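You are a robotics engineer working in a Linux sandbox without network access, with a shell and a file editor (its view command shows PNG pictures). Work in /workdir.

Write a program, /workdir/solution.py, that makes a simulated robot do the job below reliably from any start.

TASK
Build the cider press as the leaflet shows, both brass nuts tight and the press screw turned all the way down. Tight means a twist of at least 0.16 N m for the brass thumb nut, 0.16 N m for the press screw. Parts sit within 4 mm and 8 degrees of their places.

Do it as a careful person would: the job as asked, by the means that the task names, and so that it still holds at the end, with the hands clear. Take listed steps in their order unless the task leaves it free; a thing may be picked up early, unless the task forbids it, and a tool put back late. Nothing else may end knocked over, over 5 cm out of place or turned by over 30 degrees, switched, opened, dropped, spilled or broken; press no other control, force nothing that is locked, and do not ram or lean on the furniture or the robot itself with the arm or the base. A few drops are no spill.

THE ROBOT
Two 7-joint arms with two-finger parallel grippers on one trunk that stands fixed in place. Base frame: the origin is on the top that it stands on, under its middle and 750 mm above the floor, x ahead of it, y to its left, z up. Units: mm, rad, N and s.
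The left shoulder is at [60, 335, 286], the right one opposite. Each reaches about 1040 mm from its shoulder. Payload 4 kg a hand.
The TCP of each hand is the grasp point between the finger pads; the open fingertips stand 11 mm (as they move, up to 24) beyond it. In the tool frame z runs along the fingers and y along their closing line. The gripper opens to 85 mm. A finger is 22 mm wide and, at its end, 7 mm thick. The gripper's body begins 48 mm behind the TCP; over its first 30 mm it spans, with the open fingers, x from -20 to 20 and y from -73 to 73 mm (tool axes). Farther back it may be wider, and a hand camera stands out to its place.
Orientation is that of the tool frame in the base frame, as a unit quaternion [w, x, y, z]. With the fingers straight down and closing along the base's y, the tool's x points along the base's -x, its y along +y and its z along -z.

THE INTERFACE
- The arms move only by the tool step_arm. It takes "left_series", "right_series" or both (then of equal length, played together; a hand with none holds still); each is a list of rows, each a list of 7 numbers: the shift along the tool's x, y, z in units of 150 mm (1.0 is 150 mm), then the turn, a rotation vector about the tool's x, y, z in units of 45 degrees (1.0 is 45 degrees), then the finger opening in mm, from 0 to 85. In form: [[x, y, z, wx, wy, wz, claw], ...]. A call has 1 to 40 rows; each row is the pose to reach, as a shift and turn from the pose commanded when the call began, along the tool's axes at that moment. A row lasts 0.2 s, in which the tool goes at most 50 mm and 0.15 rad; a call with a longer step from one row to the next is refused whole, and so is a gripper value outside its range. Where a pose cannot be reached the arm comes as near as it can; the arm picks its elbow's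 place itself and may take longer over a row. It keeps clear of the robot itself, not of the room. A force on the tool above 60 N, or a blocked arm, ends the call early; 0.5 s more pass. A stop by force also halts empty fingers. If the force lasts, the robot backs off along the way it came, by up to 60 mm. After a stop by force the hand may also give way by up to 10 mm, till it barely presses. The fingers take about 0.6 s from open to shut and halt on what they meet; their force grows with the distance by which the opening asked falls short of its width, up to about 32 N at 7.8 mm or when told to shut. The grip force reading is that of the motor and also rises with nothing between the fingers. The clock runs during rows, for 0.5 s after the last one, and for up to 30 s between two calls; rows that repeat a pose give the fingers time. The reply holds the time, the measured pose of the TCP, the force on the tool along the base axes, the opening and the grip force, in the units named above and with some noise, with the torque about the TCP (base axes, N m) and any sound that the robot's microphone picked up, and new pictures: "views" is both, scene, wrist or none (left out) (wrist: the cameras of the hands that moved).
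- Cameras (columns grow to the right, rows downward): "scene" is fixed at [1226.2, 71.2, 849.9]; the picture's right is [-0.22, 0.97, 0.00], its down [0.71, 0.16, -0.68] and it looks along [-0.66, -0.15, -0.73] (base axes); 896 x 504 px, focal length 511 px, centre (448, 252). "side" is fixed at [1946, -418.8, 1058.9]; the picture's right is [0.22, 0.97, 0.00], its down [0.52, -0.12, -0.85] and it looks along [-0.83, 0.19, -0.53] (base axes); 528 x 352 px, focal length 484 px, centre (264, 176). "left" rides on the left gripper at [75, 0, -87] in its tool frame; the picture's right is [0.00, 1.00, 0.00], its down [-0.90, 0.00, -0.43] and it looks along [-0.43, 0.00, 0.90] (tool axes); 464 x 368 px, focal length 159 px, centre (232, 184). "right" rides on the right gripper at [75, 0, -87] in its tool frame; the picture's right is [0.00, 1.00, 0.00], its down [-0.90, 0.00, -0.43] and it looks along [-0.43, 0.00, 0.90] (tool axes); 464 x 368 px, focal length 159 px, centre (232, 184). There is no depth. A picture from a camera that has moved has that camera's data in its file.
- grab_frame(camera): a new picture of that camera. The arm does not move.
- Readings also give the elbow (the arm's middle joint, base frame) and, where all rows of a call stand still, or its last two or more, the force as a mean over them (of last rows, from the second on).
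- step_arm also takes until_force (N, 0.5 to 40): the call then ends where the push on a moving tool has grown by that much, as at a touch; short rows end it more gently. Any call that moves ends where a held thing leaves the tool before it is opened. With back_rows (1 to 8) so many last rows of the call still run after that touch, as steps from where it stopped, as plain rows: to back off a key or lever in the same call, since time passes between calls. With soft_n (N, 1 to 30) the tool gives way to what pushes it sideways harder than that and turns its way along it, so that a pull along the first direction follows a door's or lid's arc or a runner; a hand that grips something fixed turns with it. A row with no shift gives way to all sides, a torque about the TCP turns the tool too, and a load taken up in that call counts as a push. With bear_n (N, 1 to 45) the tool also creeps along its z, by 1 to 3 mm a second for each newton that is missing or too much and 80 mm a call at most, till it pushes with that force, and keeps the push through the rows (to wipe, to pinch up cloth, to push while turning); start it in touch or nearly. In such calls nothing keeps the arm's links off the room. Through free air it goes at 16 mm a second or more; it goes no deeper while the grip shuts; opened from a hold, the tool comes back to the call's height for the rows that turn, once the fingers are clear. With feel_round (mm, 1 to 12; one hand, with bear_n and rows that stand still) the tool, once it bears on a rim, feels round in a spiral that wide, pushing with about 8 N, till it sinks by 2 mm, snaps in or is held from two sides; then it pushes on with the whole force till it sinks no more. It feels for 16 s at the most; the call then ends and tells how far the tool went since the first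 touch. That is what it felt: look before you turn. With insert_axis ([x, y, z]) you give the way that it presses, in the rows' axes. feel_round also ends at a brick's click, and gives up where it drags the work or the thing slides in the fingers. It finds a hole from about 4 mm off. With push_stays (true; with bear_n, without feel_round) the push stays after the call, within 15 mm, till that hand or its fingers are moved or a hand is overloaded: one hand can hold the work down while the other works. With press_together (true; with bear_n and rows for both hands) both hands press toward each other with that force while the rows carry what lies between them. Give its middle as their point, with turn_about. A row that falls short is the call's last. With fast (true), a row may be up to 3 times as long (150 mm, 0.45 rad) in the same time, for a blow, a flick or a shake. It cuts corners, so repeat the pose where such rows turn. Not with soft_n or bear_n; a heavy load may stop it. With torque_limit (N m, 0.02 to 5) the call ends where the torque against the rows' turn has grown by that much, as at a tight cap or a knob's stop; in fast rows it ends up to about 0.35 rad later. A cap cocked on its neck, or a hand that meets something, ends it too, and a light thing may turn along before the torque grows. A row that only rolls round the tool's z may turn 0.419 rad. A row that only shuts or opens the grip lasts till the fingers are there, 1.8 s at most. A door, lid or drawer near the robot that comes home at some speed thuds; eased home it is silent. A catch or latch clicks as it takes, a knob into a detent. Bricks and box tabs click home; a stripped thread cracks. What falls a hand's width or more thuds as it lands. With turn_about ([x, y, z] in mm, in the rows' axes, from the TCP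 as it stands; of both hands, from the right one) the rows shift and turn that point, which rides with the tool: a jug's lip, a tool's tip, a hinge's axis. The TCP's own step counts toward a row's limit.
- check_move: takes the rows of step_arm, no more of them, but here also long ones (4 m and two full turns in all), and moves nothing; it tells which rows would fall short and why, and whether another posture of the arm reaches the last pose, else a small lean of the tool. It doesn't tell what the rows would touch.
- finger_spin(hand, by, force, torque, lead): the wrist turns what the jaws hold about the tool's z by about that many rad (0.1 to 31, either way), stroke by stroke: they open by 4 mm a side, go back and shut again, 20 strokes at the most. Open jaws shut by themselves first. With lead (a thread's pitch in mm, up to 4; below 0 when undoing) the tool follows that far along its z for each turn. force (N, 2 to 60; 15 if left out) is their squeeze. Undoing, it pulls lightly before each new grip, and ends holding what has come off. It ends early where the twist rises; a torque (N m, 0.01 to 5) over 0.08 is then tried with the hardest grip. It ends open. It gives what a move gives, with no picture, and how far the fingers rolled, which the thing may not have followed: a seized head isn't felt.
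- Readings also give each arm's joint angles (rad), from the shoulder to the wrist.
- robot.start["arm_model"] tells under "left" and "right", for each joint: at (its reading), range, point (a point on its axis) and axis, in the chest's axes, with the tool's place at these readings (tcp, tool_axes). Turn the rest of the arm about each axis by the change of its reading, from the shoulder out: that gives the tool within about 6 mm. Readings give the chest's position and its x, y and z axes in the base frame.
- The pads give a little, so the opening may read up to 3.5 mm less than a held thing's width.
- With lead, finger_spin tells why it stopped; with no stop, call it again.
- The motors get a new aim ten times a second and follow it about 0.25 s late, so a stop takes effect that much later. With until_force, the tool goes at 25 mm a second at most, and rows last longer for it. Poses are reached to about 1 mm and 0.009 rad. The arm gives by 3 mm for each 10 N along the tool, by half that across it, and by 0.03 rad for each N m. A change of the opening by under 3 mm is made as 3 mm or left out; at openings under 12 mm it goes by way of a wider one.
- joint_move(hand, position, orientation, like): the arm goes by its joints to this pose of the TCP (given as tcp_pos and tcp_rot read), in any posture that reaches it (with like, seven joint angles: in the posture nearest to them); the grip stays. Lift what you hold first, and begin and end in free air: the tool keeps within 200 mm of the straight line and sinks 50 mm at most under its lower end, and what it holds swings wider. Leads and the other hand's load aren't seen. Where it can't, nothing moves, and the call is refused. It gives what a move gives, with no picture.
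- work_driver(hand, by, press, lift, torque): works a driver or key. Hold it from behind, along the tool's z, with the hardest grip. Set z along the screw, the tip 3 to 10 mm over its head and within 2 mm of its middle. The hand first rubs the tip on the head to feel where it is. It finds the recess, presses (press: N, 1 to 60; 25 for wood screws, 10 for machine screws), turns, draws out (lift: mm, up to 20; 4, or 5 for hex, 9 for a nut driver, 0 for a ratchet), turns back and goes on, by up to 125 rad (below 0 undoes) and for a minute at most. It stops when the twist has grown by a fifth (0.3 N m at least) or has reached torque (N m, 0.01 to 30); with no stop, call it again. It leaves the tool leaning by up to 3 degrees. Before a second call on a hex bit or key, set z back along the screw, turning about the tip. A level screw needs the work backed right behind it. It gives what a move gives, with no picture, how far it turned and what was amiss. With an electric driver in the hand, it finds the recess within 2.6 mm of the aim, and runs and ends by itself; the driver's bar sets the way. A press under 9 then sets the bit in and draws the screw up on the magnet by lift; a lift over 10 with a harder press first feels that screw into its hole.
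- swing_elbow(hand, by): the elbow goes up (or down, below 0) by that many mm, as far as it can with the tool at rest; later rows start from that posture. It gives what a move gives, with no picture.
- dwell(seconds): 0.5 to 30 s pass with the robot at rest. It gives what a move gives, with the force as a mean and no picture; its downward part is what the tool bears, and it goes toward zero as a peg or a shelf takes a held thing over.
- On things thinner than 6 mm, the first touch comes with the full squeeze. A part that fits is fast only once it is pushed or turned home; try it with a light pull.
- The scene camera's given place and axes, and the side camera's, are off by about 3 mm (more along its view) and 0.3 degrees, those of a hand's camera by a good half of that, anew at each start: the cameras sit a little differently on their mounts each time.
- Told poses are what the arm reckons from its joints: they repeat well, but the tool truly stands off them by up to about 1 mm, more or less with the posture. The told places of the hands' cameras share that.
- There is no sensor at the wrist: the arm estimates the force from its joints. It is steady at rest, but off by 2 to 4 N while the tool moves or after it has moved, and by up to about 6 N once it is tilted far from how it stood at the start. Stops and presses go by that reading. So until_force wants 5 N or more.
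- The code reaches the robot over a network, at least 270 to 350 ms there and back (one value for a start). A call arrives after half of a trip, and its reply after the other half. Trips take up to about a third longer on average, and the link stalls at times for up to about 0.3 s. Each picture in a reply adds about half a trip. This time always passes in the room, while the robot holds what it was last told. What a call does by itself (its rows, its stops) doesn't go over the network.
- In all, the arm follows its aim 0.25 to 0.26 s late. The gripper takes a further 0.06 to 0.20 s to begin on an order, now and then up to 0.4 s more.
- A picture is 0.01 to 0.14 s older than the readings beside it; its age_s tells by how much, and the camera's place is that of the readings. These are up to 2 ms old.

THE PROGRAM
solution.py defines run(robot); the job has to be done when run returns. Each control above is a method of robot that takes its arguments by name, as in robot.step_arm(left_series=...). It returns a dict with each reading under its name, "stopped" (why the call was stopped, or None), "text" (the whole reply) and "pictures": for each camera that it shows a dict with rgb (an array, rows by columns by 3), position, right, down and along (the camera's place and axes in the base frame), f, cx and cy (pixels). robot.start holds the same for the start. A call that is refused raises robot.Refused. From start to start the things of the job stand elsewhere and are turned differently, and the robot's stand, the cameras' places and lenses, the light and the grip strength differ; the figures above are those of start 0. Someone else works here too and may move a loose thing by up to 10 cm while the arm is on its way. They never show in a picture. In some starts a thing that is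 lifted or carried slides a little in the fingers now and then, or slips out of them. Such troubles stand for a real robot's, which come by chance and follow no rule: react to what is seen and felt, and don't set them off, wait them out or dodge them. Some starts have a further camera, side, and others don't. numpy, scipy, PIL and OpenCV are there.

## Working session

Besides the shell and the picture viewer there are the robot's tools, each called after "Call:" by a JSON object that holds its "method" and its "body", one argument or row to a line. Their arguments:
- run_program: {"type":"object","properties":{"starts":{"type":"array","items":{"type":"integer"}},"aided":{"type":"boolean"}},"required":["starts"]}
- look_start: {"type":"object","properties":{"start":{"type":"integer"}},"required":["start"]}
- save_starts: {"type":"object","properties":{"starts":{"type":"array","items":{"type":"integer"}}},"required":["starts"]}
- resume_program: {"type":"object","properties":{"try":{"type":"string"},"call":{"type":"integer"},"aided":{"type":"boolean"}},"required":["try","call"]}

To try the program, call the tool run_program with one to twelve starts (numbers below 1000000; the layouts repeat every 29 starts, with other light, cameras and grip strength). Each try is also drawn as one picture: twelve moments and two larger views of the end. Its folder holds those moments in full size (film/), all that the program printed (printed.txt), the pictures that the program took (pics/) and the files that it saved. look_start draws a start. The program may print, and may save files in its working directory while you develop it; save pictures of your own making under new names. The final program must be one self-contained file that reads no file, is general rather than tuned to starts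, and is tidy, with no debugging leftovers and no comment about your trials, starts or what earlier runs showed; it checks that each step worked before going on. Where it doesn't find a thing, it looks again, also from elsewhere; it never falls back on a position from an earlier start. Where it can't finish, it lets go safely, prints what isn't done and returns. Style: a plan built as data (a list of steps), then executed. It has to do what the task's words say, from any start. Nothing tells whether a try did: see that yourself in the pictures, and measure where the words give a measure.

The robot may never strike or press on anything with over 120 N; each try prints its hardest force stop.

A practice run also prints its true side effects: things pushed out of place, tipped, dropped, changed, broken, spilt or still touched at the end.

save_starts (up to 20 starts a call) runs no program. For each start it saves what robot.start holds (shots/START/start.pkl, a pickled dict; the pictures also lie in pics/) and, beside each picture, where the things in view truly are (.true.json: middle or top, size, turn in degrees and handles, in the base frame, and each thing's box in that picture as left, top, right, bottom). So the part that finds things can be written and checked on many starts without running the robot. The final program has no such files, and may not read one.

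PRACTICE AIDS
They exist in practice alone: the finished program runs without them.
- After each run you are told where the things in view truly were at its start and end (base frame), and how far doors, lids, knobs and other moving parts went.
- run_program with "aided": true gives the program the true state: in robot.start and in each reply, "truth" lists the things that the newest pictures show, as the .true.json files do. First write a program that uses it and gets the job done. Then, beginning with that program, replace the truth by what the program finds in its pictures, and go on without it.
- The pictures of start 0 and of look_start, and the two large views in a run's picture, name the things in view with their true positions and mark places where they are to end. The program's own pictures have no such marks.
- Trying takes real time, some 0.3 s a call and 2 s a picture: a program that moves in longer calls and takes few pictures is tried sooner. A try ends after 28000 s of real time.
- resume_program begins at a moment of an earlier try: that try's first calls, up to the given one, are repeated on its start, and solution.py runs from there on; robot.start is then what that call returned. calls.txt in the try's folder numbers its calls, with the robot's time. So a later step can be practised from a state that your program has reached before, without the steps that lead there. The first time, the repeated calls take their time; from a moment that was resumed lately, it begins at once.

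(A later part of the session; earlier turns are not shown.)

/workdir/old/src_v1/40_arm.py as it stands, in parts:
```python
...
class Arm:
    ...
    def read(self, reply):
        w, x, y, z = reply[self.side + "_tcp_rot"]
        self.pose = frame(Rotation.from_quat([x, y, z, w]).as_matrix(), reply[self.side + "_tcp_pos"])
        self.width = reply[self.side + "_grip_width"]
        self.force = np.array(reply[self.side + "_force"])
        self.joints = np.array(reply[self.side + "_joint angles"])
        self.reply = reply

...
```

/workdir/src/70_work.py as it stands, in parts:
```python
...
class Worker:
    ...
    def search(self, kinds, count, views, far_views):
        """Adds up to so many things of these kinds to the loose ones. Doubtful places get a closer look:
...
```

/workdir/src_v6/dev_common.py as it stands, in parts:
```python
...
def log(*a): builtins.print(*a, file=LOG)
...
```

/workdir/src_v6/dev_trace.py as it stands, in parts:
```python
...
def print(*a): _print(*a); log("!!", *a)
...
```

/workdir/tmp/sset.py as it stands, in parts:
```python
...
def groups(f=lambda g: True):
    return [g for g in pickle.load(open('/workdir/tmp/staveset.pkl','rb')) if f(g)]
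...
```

Call:
{"method": "run_program", "body": {
  "starts": [25,9,1,2,3,14]
}}

```text
start 25: the program ran to its end; ended at 1709 s after 626 calls; force stops 0; side effects: none; picture: runs/036_start25/film.png
truly, at the start (base frame, mm): oak stave middle [318.0, -198.0, 53.0], turned 45.0 degrees; oak stave middle [348.0, -168.0, 53.0], turned 45.0 degrees; oak stave middle [378.0, -139.0, 53.0], turned 45.0 degrees; oak stave middle [407.0, -109.0, 53.0], turned 45.0 degrees; oak stave middle [276.0, -156.0, 53.0], turned 45.0 degrees; oak stave middle [305.0, -126.0, 53.0], turned 45.0 degrees; oak stave middle [335.0, -96.0, 53.0], turned 45.0 degrees; oak stave middle [365.0, -66.0, 53.0], turned 45.0 degrees; oak stave middle [233.0, -113.0, 53.0], turned 45.0 degrees; oak stave middle [263.0, -83.0, 53.0], turned 45.0 degrees; oak stave middle [293.0, -54.0, 53.0], turned 45.0 degrees; oak stave middle [322.0, -24.0, 53.0], turned 45.0 degrees; iron hoop middle [670.0, 341.0, 17.0], turned 45.0 degrees; oak plunger middle [357.0, 46.0, 53.0], turned 45.0 degrees; thrust cap middle [706.0, 129.0, 17.0], turned -48.0 degrees; press beam middle [751.0, 260.0, 18.0], turned 45.0 degrees
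truly, at the end (base frame, mm): oak stave middle [318.0, -198.0, 53.0], turned 45.0 degrees; oak stave middle [348.0, -168.0, 53.0], turned 45.0 degrees; oak stave middle [378.0, -139.0, 53.0], turned 45.0 degrees; oak stave middle [407.0, -109.0, 53.0], turned 45.0 degrees; oak stave middle [276.0, -156.0, 53.0], turned 45.0 degrees; oak stave middle [305.0, -126.0, 53.0], turned 45.0 degrees; oak stave middle [335.0, -96.0, 53.0], turned 45.0 degrees; oak stave middle [365.0, -66.0, 53.0], turned 45.0 degrees; oak stave middle [233.0, -113.0, 53.0], turned 45.0 degrees; oak stave middle [263.0, -83.0, 53.0], turned 45.0 degrees; oak stave middle [293.0, -54.0, 53.0], turned 45.0 degrees; oak stave middle [322.0, -24.0, 53.0], turned 45.0 degrees; iron hoop middle [519.0, 117.0, 100.0], turned 45.0 degrees; oak plunger middle [520.0, 117.0, 86.0], turned 148.0 degrees; thrust cap middle [520.0, 117.0, 128.0], turned 82.0 degrees; press beam middle [520.0, 116.0, 160.0], turned -135.0 degrees
put the hoop over the posts: the hoop slipped out of the fingers
put the plunger in: the plunger slipped out of the fingers
put the cap on the plunger: the nut is no longer where it was
put the cap on the plunger: the cap slipped out of the fingers
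put the cap on the plunger: the nut is no longer where it was
put the screw into the beam: the screw does not go in
The press is built.

start 9: the program ran to its end; ended at 789 s after 304 calls; force stops 0; side effects: none; picture: runs/036_start9/film.png
truly, at the start (base frame, mm): oak stave middle [283.0, -233.0, 53.0], turned 45.0 degrees; oak stave middle [313.0, -204.0, 53.0], turned 45.0 degrees; oak stave middle [342.0, -174.0, 53.0], turned 45.0 degrees; oak stave middle [372.0, -144.0, 53.0], turned 45.0 degrees; oak stave middle [240.0, -191.0, 53.0], turned 45.0 degrees; oak stave middle [270.0, -161.0, 53.0], turned 45.0 degrees; oak stave middle [300.0, -132.0, 53.0], turned 45.0 degrees; oak stave middle [330.0, -102.0, 53.0], turned 45.0 degrees; oak stave middle [198.0, -148.0, 53.0], turned 45.0 degrees; oak stave middle [228.0, -119.0, 53.0], turned 45.0 degrees; oak stave middle [257.0, -89.0, 53.0], turned 45.0 degrees; oak stave middle [287.0, -59.0, 53.0], turned 45.0 degrees; iron hoop middle [635.0, 305.0, 17.0], turned 45.0 degrees; oak plunger middle [322.0, 11.0, 53.0], turned 45.0 degrees; thrust cap middle [620.0, 8.0, 17.0], turned -81.0 degrees; press beam middle [858.0, 316.0, 9.0], turned 135.0 degrees
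truly, at the end (base frame, mm): oak stave middle [283.0, -233.0, 53.0], turned 45.0 degrees; oak stave middle [313.0, -204.0, 53.0], turned 45.0 degrees; oak stave middle [342.0, -174.0, 53.0], turned 45.0 degrees; oak stave middle [372.0, -144.0, 53.0], turned 45.0 degrees; oak stave middle [240.0, -191.0, 53.0], turned 45.0 degrees; oak stave middle [270.0, -161.0, 53.0], turned 45.0 degrees; oak stave middle [300.0, -132.0, 53.0], turned 45.0 degrees; oak stave middle [330.0, -102.0, 53.0], turned 45.0 degrees; oak stave middle [198.0, -148.0, 53.0], turned 45.0 degrees; oak stave middle [228.0, -119.0, 53.0], turned 45.0 degrees; oak stave middle [257.0, -89.0, 53.0], turned 45.0 degrees; oak stave middle [287.0, -59.0, 53.0], turned 45.0 degrees; iron hoop middle [484.0, 82.0, 100.0], turned 45.0 degrees; oak plunger middle [485.0, 80.0, 86.0], turned 145.0 degrees; thrust cap middle [512.0, 66.0, 65.0], turned -32.0 degrees; press beam middle [858.0, 316.0, 9.0], turned 135.0 degrees
put the hoop over the posts: the hoop slipped out of the fingers
put the cap on the plunger: the cap slipped out of the fingers
put the cap on the plunger: the nut is no longer where it was
put the cap on the plunger: the nut is no longer where it was
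put the cap on the plunger: the nut is no longer where it was
Not done: put the cap on the plunger; put the beam on the posts

start 1: the program ran to its end; ended at 875 s after 325 calls; force stops 0; side effects: none; picture: runs/036_start1/film.png
truly, at the start (base frame, mm): oak stave middle [283.0, -233.0, 53.0], turned 45.0 degrees; oak stave middle [313.0, -204.0, 53.0], turned 45.0 degrees; oak stave middle [342.0, -174.0, 53.0], turned 45.0 degrees; oak stave middle [372.0, -144.0, 53.0], turned 45.0 degrees; oak stave middle [240.0, -191.0, 53.0], turned 45.0 degrees; oak stave middle [270.0, -161.0, 53.0], turned 45.0 degrees; oak stave middle [300.0, -132.0, 53.0], turned 45.0 degrees; oak stave middle [330.0, -102.0, 53.0], turned 45.0 degrees; oak stave middle [198.0, -148.0, 53.0], turned 45.0 degrees; oak stave middle [228.0, -119.0, 53.0], turned 45.0 degrees; oak stave middle [257.0, -89.0, 53.0], turned 45.0 degrees; oak stave middle [287.0, -59.0, 53.0], turned 45.0 degrees; iron hoop middle [635.0, 305.0, 17.0], turned 45.0 degrees; oak plunger middle [322.0, 11.0, 53.0], turned 45.0 degrees; thrust cap middle [693.0, 120.0, 17.0], turned 45.0 degrees; press beam middle [716.0, 225.0, 18.0], turned 45.0 degrees
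truly, at the end (base frame, mm): oak stave middle [283.0, -233.0, 53.0], turned 45.0 degrees; oak stave middle [313.0, -204.0, 53.0], turned 45.0 degrees; oak stave middle [342.0, -174.0, 53.0], turned 45.0 degrees; oak stave middle [372.0, -144.0, 53.0], turned 45.0 degrees; oak stave middle [240.0, -191.0, 53.0], turned 45.0 degrees; oak stave middle [270.0, -161.0, 53.0], turned 45.0 degrees; oak stave middle [300.0, -131.0, 53.0], turned 45.0 degrees; oak stave middle [330.0, -102.0, 53.0], turned 45.0 degrees; oak stave middle [198.0, -148.0, 53.0], turned 45.0 degrees; oak stave middle [228.0, -119.0, 53.0], turned 45.0 degrees; oak stave middle [257.0, -89.0, 53.0], turned 45.0 degrees; oak stave middle [287.0, -59.0, 53.0], turned 45.0 degrees; iron hoop middle [484.0, 82.0, 100.0], turned -135.0 degrees; oak plunger middle [484.0, 81.0, 86.0], turned 92.0 degrees; thrust cap middle [689.0, 126.0, 17.0], turned 50.0 degrees; press beam middle [716.0, 225.0, 18.0], turned 45.0 degrees
put the plunger in: the plunger slipped out of the fingers
put the cap on the plunger: the cap slipped out of the fingers
put the cap on the plunger: the nut is no longer where it was
put the cap on the plunger: the nut is no longer where it was
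put the cap on the plunger: the nut is no longer where it was
Not done: put the cap on the plunger; put the beam on the posts

start 2: the program ran to its end; ended at 1142 s after 439 calls; force stops 0; side effects: none; picture: runs/036_start2/film.png
truly, at the start (base frame, mm): oak stave middle [283.0, -304.0, 53.0], turned 45.0 degrees; oak stave middle [313.0, -274.0, 53.0], turned 45.0 degrees; oak stave middle [342.0, -245.0, 53.0], turned 45.0 degrees; oak stave middle [372.0, -215.0, 53.0], turned 45.0 degrees; oak stave middle [241.0, -262.0, 53.0], turned 45.0 degrees; oak stave middle [270.0, -232.0, 53.0], turned 45.0 degrees; oak stave middle [300.0, -202.0, 53.0], turned 45.0 degrees; oak stave middle [330.0, -172.0, 53.0], turned 45.0 degrees; oak stave middle [198.0, -219.0, 53.0], turned 45.0 degrees; oak stave middle [228.0, -189.0, 53.0], turned 45.0 degrees; oak stave middle [257.0, -160.0, 53.0], turned 45.0 degrees; oak stave middle [287.0, -130.0, 53.0], turned 45.0 degrees; iron hoop middle [635.0, 235.0, 17.0], turned 45.0 degrees; oak plunger middle [322.0, -60.0, 53.0], turned 45.0 degrees; thrust cap middle [674.0, -33.0, 14.0], turned -143.0 degrees; press beam middle [716.0, 154.0, 18.0], turned 45.0 degrees
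truly, at the end (base frame, mm): oak stave middle [283.0, -304.0, 53.0], turned 45.0 degrees; oak stave middle [313.0, -274.0, 53.0], turned 45.0 degrees; oak stave middle [342.0, -245.0, 53.0], turned 45.0 degrees; oak stave middle [372.0, -215.0, 53.0], turned 45.0 degrees; oak stave middle [241.0, -262.0, 53.0], turned 45.0 degrees; oak stave middle [270.0, -232.0, 53.0], turned 45.0 degrees; oak stave middle [300.0, -202.0, 53.0], turned 45.0 degrees; oak stave middle [330.0, -172.0, 53.0], turned 45.0 degrees; oak stave middle [198.0, -219.0, 53.0], turned 45.0 degrees; oak stave middle [228.0, -189.0, 53.0], turned 45.0 degrees; oak stave middle [258.0, -160.0, 53.0], turned 45.0 degrees; oak stave middle [287.0, -130.0, 53.0], turned 45.0 degrees; iron hoop middle [484.0, 11.0, 100.0], turned 45.0 degrees; oak plunger middle [483.0, 2.0, 86.0], turned -44.0 degrees; thrust cap middle [691.0, -25.0, 16.0], turned -100.0 degrees; press beam middle [716.0, 154.0, 18.0], turned 45.0 degrees
put the hoop over the posts: the hoop slipped out of the fingers
put the plunger in: the plunger slipped out of the fingers
put the cap on the plunger: the cap slipped out of the fingers
put the cap on the plunger: the cap does not go in
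put the cap on the plunger: the cap is no longer where it was
put the cap on the plunger: the cap does not go in
Not done: put the cap on the plunger; put the beam on the posts

start 3: the program ran to its end; ended at 922 s after 387 calls; force stops 0; side effects: none; picture: runs/036_start3/film.png
truly, at the start (base frame, mm): oak stave middle [247.0, -269.0, 53.0], turned 45.0 degrees; oak stave middle [277.0, -239.0, 53.0], turned 45.0 degrees; oak stave middle [307.0, -209.0, 53.0], turned 45.0 degrees; oak stave middle [337.0, -180.0, 53.0], turned 45.0 degrees; oak stave middle [205.0, -226.0, 53.0], turned 45.0 degrees; oak stave middle [235.0, -197.0, 53.0], turned 45.0 degrees; oak stave middle [264.0, -167.0, 53.0], turned 45.0 degrees; oak stave middle [294.0, -137.0, 53.0], turned 45.0 degrees; oak stave middle [163.0, -184.0, 53.0], turned 45.0 degrees; oak stave middle [192.0, -154.0, 53.0], turned 45.0 degrees; oak stave middle [222.0, -124.0, 53.0], turned 45.0 degrees; oak stave middle [252.0, -95.0, 53.0], turned 45.0 degrees; iron hoop middle [600.0, 270.0, 17.0], turned 45.0 degrees; oak plunger middle [286.0, -25.0, 53.0], turned 45.0 degrees; thrust cap middle [707.0, 89.0, 17.0], turned -37.0 degrees; press beam middle [680.0, 190.0, 18.0], turned 45.0 degrees
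truly, at the end (base frame, mm): oak stave middle [248.0, -269.0, 53.0], turned 45.0 degrees; oak stave middle [277.0, -239.0, 53.0], turned 45.0 degrees; oak stave middle [307.0, -209.0, 53.0], turned 45.0 degrees; oak stave middle [337.0, -180.0, 53.0], turned 45.0 degrees; oak stave middle [205.0, -226.0, 53.0], turned 45.0 degrees; oak stave middle [235.0, -197.0, 53.0], turned 45.0 degrees; oak stave middle [265.0, -167.0, 53.0], turned 45.0 degrees; oak stave middle [294.0, -137.0, 53.0], turned 45.0 degrees; oak stave middle [163.0, -184.0, 53.0], turned 45.0 degrees; oak stave middle [192.0, -154.0, 53.0], turned 45.0 degrees; oak stave middle [222.0, -124.0, 53.0], turned 45.0 degrees; oak stave middle [252.0, -95.0, 53.0], turned 45.0 degrees; iron hoop middle [449.0, 46.0, 100.0], turned -135.0 degrees; oak plunger middle [451.0, 45.0, 86.0], turned 35.0 degrees; thrust cap middle [604.0, 73.0, 17.0], turned -34.0 degrees; press beam middle [680.0, 189.0, 18.0], turned 45.0 degrees
put the hoop over the posts: the hoop slipped out of the fingers
put the cap on the plunger: the cap slipped out of the fingers
put the cap on the plunger: the fingers did not shut on the cap as they should
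put the cap on the plunger: the cap does not go in
put the cap on the plunger: the cap does not go in
Not done: put the cap on the plunger; put the beam on the posts

start 14: the program ran to its end; ended at 908 s after 359 calls; force stops 0; side effects: none; picture: runs/036_start14/film.png
truly, at the start (base frame, mm): oak stave middle [283.0, -304.0, 53.0], turned 45.0 degrees; oak stave middle [313.0, -274.0, 53.0], turned 45.0 degrees; oak stave middle [342.0, -245.0, 53.0], turned 45.0 degrees; oak stave middle [372.0, -215.0, 53.0], turned 45.0 degrees; oak stave middle [241.0, -262.0, 53.0], turned 45.0 degrees; oak stave middle [270.0, -232.0, 53.0], turned 45.0 degrees; oak stave middle [300.0, -202.0, 53.0], turned 45.0 degrees; oak stave middle [330.0, -172.0, 53.0], turned 45.0 degrees; oak stave middle [198.0, -219.0, 53.0], turned 45.0 degrees; oak stave middle [228.0, -189.0, 53.0], turned 45.0 degrees; oak stave middle [257.0, -160.0, 53.0], turned 45.0 degrees; oak stave middle [287.0, -130.0, 53.0], turned 45.0 degrees; iron hoop middle [635.0, 235.0, 17.0], turned 45.0 degrees; oak plunger middle [322.0, -60.0, 53.0], turned 45.0 degrees; thrust cap middle [708.0, 70.0, 17.0], turned 71.0 degrees; press beam middle [716.0, 154.0, 18.0], turned 45.0 degrees
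truly, at the end (base frame, mm): oak stave middle [283.0, -304.0, 53.0], turned 45.0 degrees; oak stave middle [313.0, -274.0, 53.0], turned 45.0 degrees; oak stave middle [342.0, -245.0, 53.0], turned 45.0 degrees; oak stave middle [372.0, -215.0, 53.0], turned 45.0 degrees; oak stave middle [241.0, -262.0, 53.0], turned 45.0 degrees; oak stave middle [270.0, -232.0, 53.0], turned 45.0 degrees; oak stave middle [300.0, -202.0, 53.0], turned 45.0 degrees; oak stave middle [330.0, -172.0, 53.0], turned 45.0 degrees; oak stave middle [198.0, -219.0, 53.0], turned 45.0 degrees; oak stave middle [228.0, -189.0, 53.0], turned 45.0 degrees; oak stave middle [257.0, -160.0, 53.0], turned 45.0 degrees; oak stave middle [287.0, -130.0, 53.0], turned 45.0 degrees; iron hoop middle [484.0, 11.0, 100.0], turned -135.0 degrees; oak plunger middle [486.0, 10.0, 86.0], turned -88.0 degrees; thrust cap middle [706.0, 69.0, 17.0], turned 90.0 degrees; press beam middle [716.0, 154.0, 18.0], turned 45.0 degrees
put the hoop over the posts: the hoop slipped out of the fingers
put the plunger in: the plunger slipped out of the fingers
put the cap on the plunger: the cap slipped out of the fingers
put the cap on the plunger: the cap does not go in
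put the cap on the plunger: the cap slipped out of the fingers
put the cap on the plunger: the nut is no longer where it was
Not done: put the cap on the plunger; put the beam on the posts
```

```bash
cd /workdir; for s in 1 14 3; do echo "=========== $s"; sed -n '/== put the cap/,$p' runs/036_start$s/log.txt | grep -v -E "    off|feel touch|^   #" | sed -E 's/ [0-9.]+s$//; s/ a-?[0-9]+ y-?[0-9.]+//g; s/screw.*leaflet//' | cut -c1-170 | head -75; done
```

```text
=========== 1
== put the cap on the plunger  #188
  locate examine 2 cap(175.0,-117.7,17.0 t0) 0.48
  plan left w32 tip [0.  0.  2.5] lean 0/0 ease 0.84/1.00 -> cap(0.0,0.0,128.0 t0)
  take_hold cap sup 0.64 d [-0.62  0.45  0.  ] [-0. -0.  0.] 1
  width 31.7
  DROP cap row 3 [ 169.97 -114.73  154.5 ]
!! put the cap on the plunger: the cap slipped out of the fingers
STOCK 119s 12 nut(297.6,-139.4,19.0 t0) nut(361.9,-127.5,19.0 t0)  True cloth True
== put the cap on the plunger  #234
  locate examine 2 cap(298.1,-139.8,17.0 t0) 0.28
!! put the cap on the plunger: the nut is no longer where it was
STOCK 118s 12 nut(361.9,-127.5,19.0 t0)  True cloth True
== put the cap on the plunger  #271
  locate examine 2 cap(361.1,-126.1,25.2 t38) 0.29
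!! put the cap on the plunger: the nut is no longer where it was
  locate leads 4 nut(361.4,-128.0,19.0 t0) 0.60
STOCK 161s 12 nut(361.4,-128.0,19.0 t0)  True cloth True
== put the cap on the plunger  #313
  locate examine 2 cap(361.4,-128.0,17.0 t0) 0.00
!! put the cap on the plunger: the nut is no longer where it was
!! Not done: put the cap on the plunger; put the beam on the posts
END #325 2292s legs 178 lifts 6 max [ 34.77 999.     0.82   1.59   1.99] min [-5.05 77.23  0.    0.53  0.01]
cpu 388s mem 654 MB
=========== 14
== put the cap on the plunger  #219
  locate examine 2 cap(200.2,-115.4,17.0 t0) 0.44
  plan left w32 tip [-0.58 -1.01  4.41] lean 10/10 ease 1.00/1.00 -> cap(0.0,0.0,128.0 t0)
  take_hold cap sup 0.51 d [ 0.31 -0.93  0.05] [ 0.  0. -0.] 1
  width 31.5
  DROP cap row 3 [ 200.91 -114.71  192.7 ]
!! put the cap on the plunger: the cap slipped out of the fingers
STOCK 85s 12 nut(412.8,-79.5,14.1 t43) nut(139.5,-115.7,19.0 t0)  True cloth True
== put the cap on the plunger  #260
  locate examine 2 cap(415.7,-79.2,12.9 t17) 0.36
  plan left w32 tip [0.  0.  5.8] lean 17/0 ease 0.58/1.00 -> cap(0.0,0.0,128.0 t0)
  take_hold cap sup 0.34 d [0.06 0.95 0.24] [-0.01 -0.01  0.03] 1
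  width 30.0
  see_load cap sup 0.22 d [ 0.    0.01 -0.  ] [-0.   -0.02 -0.  ] 1
  see_load cap sup 0.22 d [ 0.    0.01 -0.  ] [-0.   -0.02 -0.  ] 1
  see_guide plunger sup 0.74 d [ 0.35 -0.76  0.  ] [0. 0. 0.] 1
!! put the cap on the plunger: the cap does not go in
  see_load cap sup 0.10 d [-0.12 -0.01 -0.  ] [-0. -0.  0.] 1
  see_load cap sup 0.08 d [-0.36 -0.   -0.  ] [-0.   -0.01  0.  ] 1
!! put the cap on the plunger: the cap slipped out of the fingers
STOCK 117s 12 nut(139.5,-115.7,19.0 t0)  True cloth True
== put the cap on the plunger  #349
  locate examine 2 cap(140.7,-113.0,17.0 t0) 0.27
!! put the cap on the plunger: the nut is no longer where it was
!! Not done: put the cap on the plunger; put the beam on the posts
END #359 2429s legs 175 lifts 8 max [ 33.57 999.     0.76   1.57   2.08] min [-2.61 95.85  0.    0.61  0.01]
cpu 387s mem 659 MB
=========== 3
== put the cap on the plunger  #145
  locate examine 2 cap(212.7,-151.8,17.0 t0) 0.55
  plan left w32 tip [-0.   -1.17  4.41] lean 10/10 ease 1.00/1.00 -> cap(0.0,0.0,128.0 t0)
  take_hold cap sup 0.59 d [ 0.67 -0.69  0.12] [ 0.  0. -0.] 1
  width 31.3
  DROP cap row 6 [133.46 -94.48 192.99]
!! put the cap on the plunger: the cap slipped out of the fingers
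STOCK 83s 12 nut(260.0,-119.5,19.0 t0) nut(416.1,-17.8,10.0 t0)  True cloth True
== put the cap on the plunger  #183
  locate examine 2 cap(260.5,-120.6,17.0 t0) 0.36
  plan left w32 tip [-0.   -1.17  4.41] lean 10/10 ease 1.00/1.00 -> cap(0.0,0.0,128.0 t0)
  take_hold cap sup 0.33 d [-2.14  0.46 -0.38] [ 0. -0. -0.] 1
!! put the cap on the plunger: the fingers did not shut on the cap as they should
STOCK 90s 12 nut(416.1,-17.8,10.0 t0)  True cloth True
== put the cap on the plunger  #221
  locate examine 2 cap(415.8,-18.9,8.2 t0) 0.32
  plan left w32 tip [1.17 0.   4.41] lean 10/10 ease 1.00/1.00 -> cap(0.0,0.0,128.0 t0)
  take_hold cap sup 0.30 d [ 0.91  0.11 -0.16] [-0.  0. -0.] 1
  width 30.0
  see_load cap sup 0.18 d [0.24 0.   0.  ] [-0.   -0.04  0.  ] 1
  see_load cap sup 0.18 d [0.23 0.   0.  ] [-0.   -0.04  0.  ] 1
  see_guide plunger sup 0.84 d [0.13 0.03 0.  ] [-0.  0. -0.] 1
!! put the cap on the plunger: the cap does not go in
  see_load cap sup 0.24 d [ 0.47  0.   -0.  ] [ 0.    0.06 -0.  ] 1
  see_load cap sup 0.24 d [ 0.47  0.   -0.  ] [ 0.    0.06 -0.  ] 1
  locate leads 4 cap(415.8,-18.3,8.0 t0) 0.51
  locate look_closer 3 nut(416.3,-18.4,10.0 t0) 0.60
  locate look_closer 3 cap(415.1,-18.6,8.8 t0) 0.30
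STOCK 277s 12 nut(416.3,-18.4,10.0 t0)  True cloth True
== put the cap on the plunger  #326
  locate examine 2 cap(415.8,-18.6,8.2 t0) 0.32
  plan left w32 tip [-1.01  0.58  4.41] lean 10/10 ease 0.98/1.00 -> cap(0.0,0.0,128.0 t0)
  take_hold cap sup 0.35 d [-0.83  0.26 -0.15] [-0. -0.  0.] 1
  width 29.6
  see_load cap sup 0.25 d [-1.17 -0.02 -0.  ] [ 0.   -0.11  0.  ] 1
  see_load cap sup 0.17 d [2.56 0.01 0.  ] [0.   0.09 0.  ] 1
  see_guide plunger sup 0.81 d [ 0.62 -0.84  0.  ] [ 0. -0.  0.] 1
!! put the cap on the plunger: the cap does not go in
  see_load cap sup 0.27 d [-0.28 -0.   -0.  ] [-0.   -0.05 -0.  ] 1
  see_load cap sup 0.27 d [-0.28  0.   -0.  ] [-0.   -0.04 -0.  ] 1
!! Not done: put the cap on the plunger; put the beam on the posts
END #387 2413s legs 165 lifts 5 max [ 64.31 999.     0.94   1.54   2.2 ] min [-5.65 81.66  0.    0.42  0.01]
cpu 268s mem 538 MB
```

```bash
cd /workdir && ls -l --time-style=full-iso runs/036_start*/log.txt | awk '{print $7,$9}'; for s in 25; do echo "=========== $s"; sed -n '/NOW UPSIDE/,$p' runs/036_start$s/log.txt | grep -v -E "    off|^   #" | awk '/feel touch/{n++; if(n>4) next} !/feel touch/{n=0} {print}' | sed -E 's/ [0-9.]+s$//; s/ y-?[0-9.]+//g; s/ leaflet.*//' | cut -c1-170 | head -120; done
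```

```text
14:50:48.520243932 runs/036_start1/log.txt
14:53:06.268237746 runs/036_start14/log.txt
15:05:33.620204183 runs/036_start2/log.txt
15:26:22.416148101 runs/036_start25/log.txt
14:52:50.180238469 runs/036_start3/log.txt
14:46:49.120254683 runs/036_start9/log.txt
=========== 25
```

```bash
cd /workdir && for s in 2; do echo "=========== $s"; sed -n '/== put the plunger/,$p' runs/036_start$s/log.txt | grep -v -E "    off|^   #" | awk '/feel touch/{n++; if(n>3) next} !/feel touch/{n=0} {print}' | sed -E 's/ [0-9.]+s$//; s/ y-?[0-9.]+//g; s/screw.*leaflet//' | cut -c1-170 | head -60; done
```

```text
=========== 2
== put the plunger in  #137
  locate examine 2 plunger(-164.3,65.5,21.0 t0 a-133) 0.69
  plan left w30 tip [ 0. -0. 57.] lean 0/0 ease 1.00/1.00 -> plunger(0.0,0.0,54.0 t0 a0)
  take_hold plunger sup 0.68 d [-0.06  0.34 -0.  ] [-0. -0.  0.] 1
  width 29.7
  DROP plunger row 8 [-128.09   50.91  219.8 ]
!! put the plunger in: the plunger slipped out of the fingers
  locate leads 4 plunger(-124.5,49.5,36.6 t20 a163) 0.77
STOCK 266s 12 plunger(-124.5,49.5,36.6 t20 a163) nut(216.4,-127.3,19.0 t0 a58) nut(375.6,-117.3,19.0 t0 a-63) cap(102.9,-164.2,14.1 t23 a-94)  True cloth True
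== put the plunger in  #184
  locate examine 2 plunger(-124.7,49.3,36.4 t19 a163) 0.74
  plan left w30 tip [ 0.  0. 57.] lean 19/0 ease 1.00/1.00 -> plunger(0.0,0.0,54.0 t0 a0)
  take_hold plunger sup 0.65 d [-0.15  0.19  0.08] [ 0.26 -0.25  1.02] 1
  width 30.1
  see_load plunger sup 0.75 d [ 1.   -0.14 -0.01] [ 0.01 -0.74  0.  ] 1
  see_load plunger sup 0.75 d [ 1.01 -0.14 -0.01] [ 0.01 -0.74  0.  ] 1
  sieve None
  feel touch [-0.08 -0.49 43.43] left 7.4 F [0.2, 0.6, 1.3]
  see_seated plunger sup 0.81 d [-0.67 -0.18  0.  ] [ 0.13  0.32 -0.01] 1
== put the cap on the plunger  #207
  locate examine 2 cap(102.3,-165.3,14.0 t25 a-91) 0.56
  plan right w32 tip [-0.42 -0.72  2.96] lean 14/20 ease 1.00/1.00 -> cap(0.0,0.0,128.0 t0 a0)
  take_hold cap sup 0.60 d [ 0.05  0.05 -0.01] [-0.01 -0.14 -0.55] 1
  width 31.8
  DROP cap row 4 [ 102.11 -162.25   44.14]
!! put the cap on the plunger: the cap slipped out of the fingers
STOCK 101s 12 nut(216.4,-127.3,19.0 t0 a58) nut(375.6,-117.3,19.0 t0 a-63)  True cloth True
== put the cap on the plunger  #249
  locate examine 2 cap(215.0,-127.5,17.0 t0 a19) 0.31
  plan left w32 tip [-0.83 -0.83  4.41] lean 10/10 ease 0.99/1.00 -> cap(0.0,0.0,128.0 t0 a0)
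  take_hold cap sup 0.50 d [ 1.06 -1.16  0.19] [ 0. -0. -0.] 1
  width 29.7
  see_load cap sup 0.24 d [-0.16  0.02 -0.  ] [-0.   -0.05 -0.  ] 1
  see_load cap sup 0.23 d [-0.16  0.02 -0.  ] [-0.   -0.05 -0.  ] 1
  see_guide plunger sup 0.67 d [-0.66 -0.42  0.  ] [ 0. -0.  0.] 1
  feel touch [ -0.45  -0.81 130.07] left 16.1 F [-0.6, 2.0, 0.6]
  feel touch [  0.31  -1.37 129.67] left 15.7 F [-0.9, 0.6, -0.2]
  feel touch [ -1.34   0.5  129.86] left 15.9 F [0.4, 0.4, -0.2]
!! put the cap on the plunger: the cap does not go in
  see_load cap sup 0.27 d [-3.06 -0.02 -0.  ] [ 0.  -0.3  0. ] 1
  see_load cap sup 0.27 d [-3.04 -0.02 -0.  ] [ 0.  -0.3  0. ] 1
  feel touch [ 216.05 -127.62    7.63] left 4.6 F [-0.4, 2.2, 1.8]
STOCK 99s 12 nut(375.6,-117.3,19.0 t0 a-63)  True cloth True
== put the cap on the plunger  #330
  locate examine 2 cap(375.9,-115.3,24.5 t33 a68) 0.34
  plan left w32 tip [ 0.  -0.   2.5] lean 33/0 ease 0.36/1.00 -> cap(0.0,0.0,128.0 t0 a0)
  take_hold cap sup 0.21 d [-0.59 -0.19  0.37] [-0.37  0.04 -0.57] 1
!! put the cap on the plunger: the cap is no longer where it was
  locate leads 4 cap(374.9,-117.3,17.0 t0 a-55) 0.52
  locate look_closer 3 nut(375.0,-117.7,19.0 t0 a40) 0.67
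  locate look_closer 3 cap(374.9,-117.2,17.0 t0 a-119) 0.49
STOCK 299s 12 nut(375.0,-117.7,19.0 t0 a40)  True cloth True
== put the cap on the plunger  #382
  locate examine 2 cap(374.8,-114.9,23.9 t30 a-10) 0.36
  plan left w32 tip [ 5.69 -3.29  6.27] lean 16/40 ease 0.30/1.00 -> cap(0.0,0.0,128.0 t0 a0)
  take_hold cap sup 0.29 d [1.34 2.59 0.76] [ 0.09  0.08 -0.43] 1
  width 30.8
  see_load cap sup 0.22 d [ 0.34  0.01 -0.  ] [ 0. -0. -0.] 1
  see_load cap sup 0.22 d [ 0.34  0.01 -0.  ] [ 0. -0. -0.] 1
  see_guide plunger sup 0.90 d [-1.09 -2.46  0.  ] [-0. -0.  0.] 1
```

```bash
cd /workdir && for s in 25; do echo "=========== $s"; sed -n '/see_seated plunger/,$p' runs/036_start$s/log.txt | grep -v -E "    off|^   #|see_load" | awk '/feel touch/{n++; if(n>3) next} !/feel touch/{n=0} {print}' | sed -E 's/ [0-9.]+s$//; s/ y-?[0-9.]+//g; s/ leaflet.*//' | cut -c1-150 | head -110; done
```

```text
=========== 25
  see_seated plunger sup 0.69 d [-0.78  0.28  0.  ] [0.02 0.3  0.  ] 1
  locate examine 2 cap(140.9,-121.9,17.0 t0 a-3) 0.46
  plan left w32 tip [-5.35  1.43 11.4 ] lean 54/36 ease 1.00/1.00 -> cap(190.0,90.0,24.7 t90 a30)
  take_hold cap sup 0.53 d [-0.14  0.71 -0.19] [-0. -0.  0.] 1
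  width 31.5
  feel touch [183.36  85.47  24.6 ] left 5.9 F [0.9, -1.3, 1.6]
  locate examine 2 cap(186.2,91.4,25.7 t84 a30) 0.64
  plan none 23.3s 1152
Traceback (most recent call last):
  File "solution.py", line 2089, in trial
    try: flip_cap(b)
         ~~~~~~~~^^^
  File "solution.py", line 2080, in flip_cap
    go(b.examine(CAP), [shift(0, 0, 19) @ turn(Y * 168 * DEG)], 4)
    ~~^^^^^^^^^^^^^^^^^^^^^^^^^^^^^^^^^^^^^^^^^^^^^^^^^^^^^^^^^^^^
  File "solution.py", line 2078, in go
    b.pick_up(thing, tr); b.set_down(tr.goal)
    ~~~~~~~~~^^^^^^^^^^^
  File "solution.py", line 2052, in pick_up
    _pick_up(self, thing, transfer)
    ~~~~~~~~^^^^^^^^^^^^^^^^^^^^^^^
  File "solution.py", line 1678, in pick_up
    self.take_hold(thing, transfer)
    ~~~~~~~~~~~~~~^^^^^^^^^^^^^^^^^
  File "solution.py", line 1970, in new
    out = old(*a, **k)
  File "solution.py", line 1660, in take_hold
    self.use(transfer.arm)
             ^^^^^^^^^^^^
AttributeError: 'NoneType' object has no attribute 'arm'

== put the cap on the plunger  #262
  locate examine 2 cap(413.5,-108.6,16.1 t38 a175) 0.25
!! put the cap on the plunger: the nut is no longer where it was
STOCK 118s 10 nut(243.9,-143.6,19.0 t0 a18) screw(-203.9,-91.0,33.7 t89 a151) beam(265.6,-60.5,18.0 t0 a160)
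== put the cap on the plunger  #302
  locate examine 2 cap(243.7,-142.9,17.0 t0 a17) 0.33
  plan left w32 tip [ 1.66 -0.    6.26] lean 20/20 ease 1.00/1.00 -> cap(0.0,0.0,128.0 t0 a0)
  take_hold cap sup 0.56 d [0.81 0.36 0.29] [ 0. -0. -0.] 1
  width 30.0
  DROP cap row 9 [ 81.33 -47.85 191.76]
!! put the cap on the plunger: the cap slipped out of the fingers
  locate leads 4 cap(83.9,-23.6,42.4 t51 a-104) 0.32
  locate look_closer 3 nut(84.2,-24.1,34.8 t6 a-158) 0.47
  locate look_closer 3 cap(87.4,-29.4,39.4 t27 a36) 0.25
STOCK 308s 10 nut(84.2,-24.1,34.8 t6 a-158) screw(-203.9,-91.0,33.7 t89 a151) beam(265.6,-60.5,18.0 t0 a160)
== put the cap on the plunger  #367
  locate examine 2 cap(83.2,-28.0,38.4 t25 a-80) 0.19
!! put the cap on the plunger: the nut is no longer where it was
  locate leads 4 nut(183.9,90.2,24.5 t95 a-150) 0.44
  locate look_closer 3 nut(188.0,92.4,24.6 t83 a30) 0.30
  locate look_closer 3 cap(186.0,91.2,25.5 t84 a30) 0.68
STOCK 305s 10 cap(186.0,91.2,25.5 t84 a30) screw(-203.9,-91.0,33.7 t89 a151) beam(265.6,-60.5,18.0 t0 a160)
== put the cap on the plunger  #424
  locate examine 2 cap(185.7,90.8,25.6 t83 a30) 0.65
  plan left w32 tip [2.47 0.   4.7 ] lean 53/30 ease 0.46/1.00 -> cap(0.0,0.0,128.0 t0 a0)
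  take_hold cap sup 0.64 d [-0.46  0.9  -0.61] [-0.07  0.    0.05] 1
  width 31.5
  see_guide plunger sup 0.73 d [0.38 1.17 0.  ] [-0. -0. -0.] 1
  feel touch [ -0.     0.88 119.91] left 5.9 F [-2.5, -1.6, 0.4]
  see_seated cap sup 0.49 d [ 0.06  0.66 -0.  ] [-0.02  0.03  0.  ] 1
== put the beam on the posts  #445
  locate examine 2 beam(265.7,-60.5,18.0 t0 a79) 0.67
  plan left w34 tip [1.17 0.   4.41] lean 10/10 ease 0.95/1.00 -> beam(0.0,0.0,160.0 t0 a0)
  take_hold beam sup 0.70 d [ 0.74  0.51 -0.13] [0.   0.   0.02] 1
  width 34.0
  see_guide hoop sup 0.57 d [0.63 0.55 0.  ] [-0.  0.  0.] 1
  feel touch [  0.68   0.65 150.82] left 5.8 F [-1.2, -0.7, -3.2]
  see_seated beam sup 0.59 d [0.43 0.3  0.  ] [-0.02 -0.1   0.01] 1
== put the screw into the beam  #468
  locate examine 2 screw(-203.7,-91.3,34.0 t91 a151) 0.52
  plan none 1.2s 24
  plan none 1.1s 24
  plan none 1.3s 6
  plan none 1.3s 6
  plan none 1.2s 6
  plan none 1.2s 6
  plan none 0.9s 6
  plan none 1.3s 6
  plan none 0.7s 6
  plan none 0.7s 6
  plan none 3.1s 6
  plan none 2.6s 6
  plan none 2.0s 6
  plan none 1.2s 6
  plan right w49 tip [ 1.8  -3.12 51.6 ] lean 32/30 ease 0.87/0.48 -> screw(210.0,90.0,33.4 t90 a90)
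  plan right w49 tip [ 1.8  -3.12 51.6 ] lean 32/30 ease 1.00/0.22 -> screw(230.0,-30.0,33.4 t90 a90)
  plan none 1.9s 6
  plan none 1.9s 6
  plan none 2.4s 6
  plan none 1.8s 6
  plan none 1.2s 6
  plan none 0.9s 6
  plan none 1.0s 6
  plan none 0.8s 6
  plan none 0.7s 6
  plan none 0.7s 6
  plan none 1.2s 6
  plan none 1.4s 6
  plan none 1.3s 6
  plan none 1.3s 6
  plan none 1.1s 6
  plan none 0.9s 6
  plan none 0.9s 6
  plan none 1.4s 6
  plan none 2.3s 6
  plan none 2.4s 6
  plan none 1.1s 6
  plan none 1.9s 6
  plan right w49 tip [ 1.8  -3.12 51.6 ] lean 32/30 ease 0.87/0.22 -> screw(230.0,-30.0,33.4 t90 a-90)
```

```bash
cd /workdir && sed -n '/== put the screw/,$p' runs/036_start25/log.txt | grep -v -E "plan none|^   #" | sed -E 's/ leaflet.*//' | cut -c1-170 | head -110
```

```text
== put the screw into the beam  #468 3283s
    off [ 1.17 -0.4  -1.68] [1.41 1.41 1.41] [ 0.79  0.68  0.01  1.39 -0.01  1.07  0.79]
  locate examine 2 screw(-203.7,-91.3,34.0 t91 a151 y-117.2) 0.52 5.8s
  plan right w49 tip [ 1.8  -3.12 51.6 ] lean 32/30 ease 0.87/0.48 -> screw(210.0,90.0,33.4 t90 a90 y180.0) 1.3s
  plan right w49 tip [ 1.8  -3.12 51.6 ] lean 32/30 ease 1.00/0.22 -> screw(230.0,-30.0,33.4 t90 a90 y180.0) 1.6s
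  plan right w49 tip [ 1.8  -3.12 51.6 ] lean 32/30 ease 0.87/0.22 -> screw(230.0,-30.0,33.4 t90 a-90 y-0.0) 0.6s
  plan right w49 tip [ 1.8  -3.12 51.6 ] lean 32/30 ease 1.00/0.21 -> screw(230.0,50.0,33.4 t90 a-90 y-0.0) 0.8s
  plan right w49 tip [ 1.8  -3.12 51.6 ] lean 32/30 ease 0.87/0.80 -> screw(190.0,-90.0,33.4 t90 a-90 y-0.0) 0.4s
  take_hold screw sup 0.38 d [0.87 0.18 0.1 ] [ 0.   -0.05  0.09] 1
  width 49.2
    off [ 0.36  1.97 -1.67] [-7.87  7.28  4.02] [ 0.79  1.2  -0.38  0.66  0.53  0.81  1.24]
  see_load screw sup 0.31 d [-1.02 -0.09  0.02] [ 0.   -0.55 -0.  ] 1
  see_load screw sup 0.31 d [-1.03 -0.09  0.02] [ 0.   -0.55 -0.  ] 1
  feel touch [210.5   36.89  34.42] left 6.9 F [0.6, 0.3, 0.0]
  locate examine 2 screw(208.5,91.5,34.2 t89 a90 y177.5) 0.51 2.9s
  plan left w54 tip [ 7.39 -4.27 49.5 ] lean 35/54 ease 0.62/0.78 -> screw(0.0,0.0,198.0 t0 a0 y-120.0) 0.5s
  take_hold screw sup 0.38 d [-0.59  0.    0.41] [-2.94  0.37 -4.25] 1
  width 56.0
  see_load screw sup 0.24 d [ 0.92 -0.14 -0.  ] [ 0.   -0.08 -0.  ] 1
  see_load screw sup 0.25 d [ 0.92 -0.14 -0.  ] [ 0.   -0.09 -0.  ] 1
  see_guide beam sup 0.64 d [-0.33  0.64 -0.  ] [-0.   0.  -0.3] 1
  feel touch [  0.03  -0.23 168.07] left 29.1 F [1.4, -3.3, 0.7]
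  feel touch [ -0.41   0.59 168.21] left 29.2 F [1.0, -2.4, 1.1]
  feel touch [ -0.2    1.07 167.97] left 29.0 F [-0.2, -2.7, 2.4]
  feel touch [  0.36   1.22 168.07] left 29.1 F [1.0, -2.0, 1.4]
  feel touch [ -1.22   0.05 167.99] left 29.0 F [0.3, -2.5, 2.9]
  feel touch [ -0.1    1.58 168.03] left 29.0 F [1.4, -3.3, 2.0]
  feel touch [ -1.17  -0.74 167.9 ] left 28.9 F [0.3, -3.1, 1.3]
  feel touch [  2.12  -0.83 168.33] left 29.4 F [1.0, -3.2, 3.7]
  feel touch [  1.6    0.19 168.08] left 29.1 F [1.1, -3.0, 0.7]
  feel touch [  1.25   1.84 168.11] left 29.1 F [-0.1, -2.9, 2.4]
  feel touch [  0.58   2.87 168.  ] left 29.0 F [1.8, -3.4, 1.3]
  feel touch [ -0.92   2.7  167.78] left 28.8 F [0.9, -2.7, 2.4]
  feel touch [ -2.53   2.88 166.57] left 27.6 F [0.5, -3.0, 0.6]
  feel touch [ -2.25   0.26 167.  ] left 28.0 F [-1.2, -2.3, 2.1]
  feel touch [ -1.81  -0.9  166.89] left 27.9 F [-0.3, -2.2, 1.5]
  feel touch [ -1.95  -0.55 166.53] left 27.6 F [1.4, -3.6, 0.5]
  feel touch [ -0.01  -2.12 166.94] left 27.9 F [1.7, -1.5, 0.6]
!! put the screw into the beam: the screw does not go in
  see_load screw sup 0.15 d [-1.64 -0.09  0.  ] [ 0.    0.03 -0.  ] 1
  see_load screw sup 0.15 d [-1.67 -0.09  0.  ] [ 0.    0.04 -0.  ] 1
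  feel touch [214.1   37.47  34.3 ] left 6.9 F [-0.7, -3.8, 0.7]
    off [ 0.26 -0.61 -2.16] [-3.73 -2.46 -4.44] [ 0.68  0.63 -0.58  1.39  0.36  1.22  0.81]
    off [-1.22  0.52  1.62] [4.24 7.07 0.  ] [ 0.55  0.73 -0.21  1.12  0.13  1.31  0.83]
    off [ 1.65  0.72 -1.11] [-1.47  0.77  8.36] [ 0.71  0.88 -0.28  0.94 -0.02  1.07  0.71]
  locate leads 4 screw(209.3,74.0,35.1 t68 a93 y149.6) 0.52 61.5s
STOCK 220s 10 screw(209.3,74.0,35.1 t68 a93 y149.6)
== put the screw into the beam  #605 4231s
  locate examine 2 screw(209.1,74.4,34.4 t68 a93 y149.8) 0.45 3.5s
  plan left w49 tip [ 6.5  -0.   50.13] lean 27/60 ease 1.00/1.00 -> screw(0.0,0.0,198.0 t0 a0 y-165.0) 0.7s
  take_hold screw sup 0.57 d [0.16 0.6  0.32] [-0.01 -0.08  0.15] 1
  width 49.2
  see_load screw sup 0.41 d [-0.91  0.05  0.02] [-0.   -1.12  0.  ] 1
  see_load screw sup 0.41 d [-0.91  0.04  0.02] [-0.   -1.12  0.  ] 1
  see_guide beam sup 0.47 d [ 0.51  0.42 -0.  ] [ 0.   -0.    0.15] 1
  feel touch [  0.58   0.55 146.77] left 7.8 F [2.0, -2.1, 3.3]
  see_seated screw sup 0.38 d [ 0.  -0.1  0. ] [-0.01 -0.06  2.02] 1
  see_seated screw sup 0.35 d [-0.4  -0.68  0.  ] [ 0.06 -0.1  -6.28] 1
  see_seated screw sup 0.37 d [-0.27  1.18  0.  ] [-0.02 -0.04  8.61] 1
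!! The press is built.
END #626 4395s legs 333 lifts 9 max [ 32.71 999.     1.52   1.73   2.35] min [-4.02 77.8   0.    0.53  0.  ]
cpu 788s mem 655 MB
```

```bash
cd /workdir && python - <<'EOF'
import glob,re
for p in sorted(glob.glob('runs/0[23]*/log.txt')):
    if p<'runs/027': continue
    s=open(p,errors='ignore').read()
    if '== put the screw' not in s: continue
    s=s[s.index('== put the screw'):].split('== turn')[0]
    out=[]
    for l in s.splitlines():
        m=re.search(r'plan (\w)\w+ (w\d+).*lean (\S+).*-> screw\((-?\d+)',l)
        if m:
            if out and out[-1].startswith('|'): out.pop()
            out.append('| %s %s %s>%s'%m.groups())
        m=re.search(r'  width (\S+)',l)
        if m: out.append(m.group(1))
        m=re.search(r'see_load screw sup (\S+)',l)
        if m and not out[-1].startswith('s'): out.append('s'+m.group(1))
        if 'feel' in l: out[-1]+='.' if not out[-1].endswith('*') and False else '*'
        if l.startswith('!!') and 'built' not in l: out.append('!!'+l[-22:])
    print(p.split('/')[1],' '.join(out)[:200])
EOF
```

```text
027_start11 | l w49 0/0>0 50.1 s0.39*
027_start12 | l w18 20/40>330 17.9 s0.20* | l w54 50/40>0 55.0 s0.37*
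027_start13 | l w49 49/47>0 49.3 s0.27*
027_start19 | l w18 1/0>310 54.8 s0.38* | l w54 42/47>0 54.8 s0.34*
027_start23 | l w49 0/0>0 50.1 s0.38*
027_start75 | l w18 1/0>330 18.1 s0.45* | l w54 42/47>0 55.6 !!ped out of the fingers !!s now the measured one | l w54 9/60>0 54.8 s0.36*
028_start14 | r w54 29/60>0 54.7 s0.41*
028_start15 | l w18 1/0>350 18.0 s0.56* | l w54 60/30>0 54.8 s0.35**
028_start16 | r w54 44/47>0 54.3 s0.44*
028_start18 | l w54 42/47>0 54.8 !!ped out of the fingers !!fell short of its pose !!am: no screw was found !!am: no screw was found !!fell short of its pose !!am: no screw was found !!am: no screw was found !!am
028_start20 | r w54 37/54>0 55.1 s0.37*
028_start26 | r w54 44/47>0 54.8 s0.38*
031_start21 | l w54 36/54>0 54.9 s0.46*
031_start22 | r w54 43/47>0 54.7 s0.15*
031_start27 | l w54 49/20>0 54.4 s0.41*
031_start28 | r w54 44/47>0 54.8 s0.17*
031_start53 | r w54 51/40>0 54.7 s0.42*
032_start30 | r w54 44/47>0 55.9 s0.17**
032_start31 | r w54 35/54>0 54.8 s0.39*
032_start32 | r w54 51/40>0 54.8 s0.34*
032_start34 | r w54 42/47>0 54.7 s0.35*
032_start37 | r w54 30/60>0 54.8 s0.39*
032_start54 | l w54 42/47>0 55.1 s0.27*
036_start25 | r w49 32/30>190 49.2 s0.31* | l w54 35/54>0 56.0 s0.24***************** !!e screw does not go in s0.15* | l w49 27/60>0 49.2 s0.41*
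```

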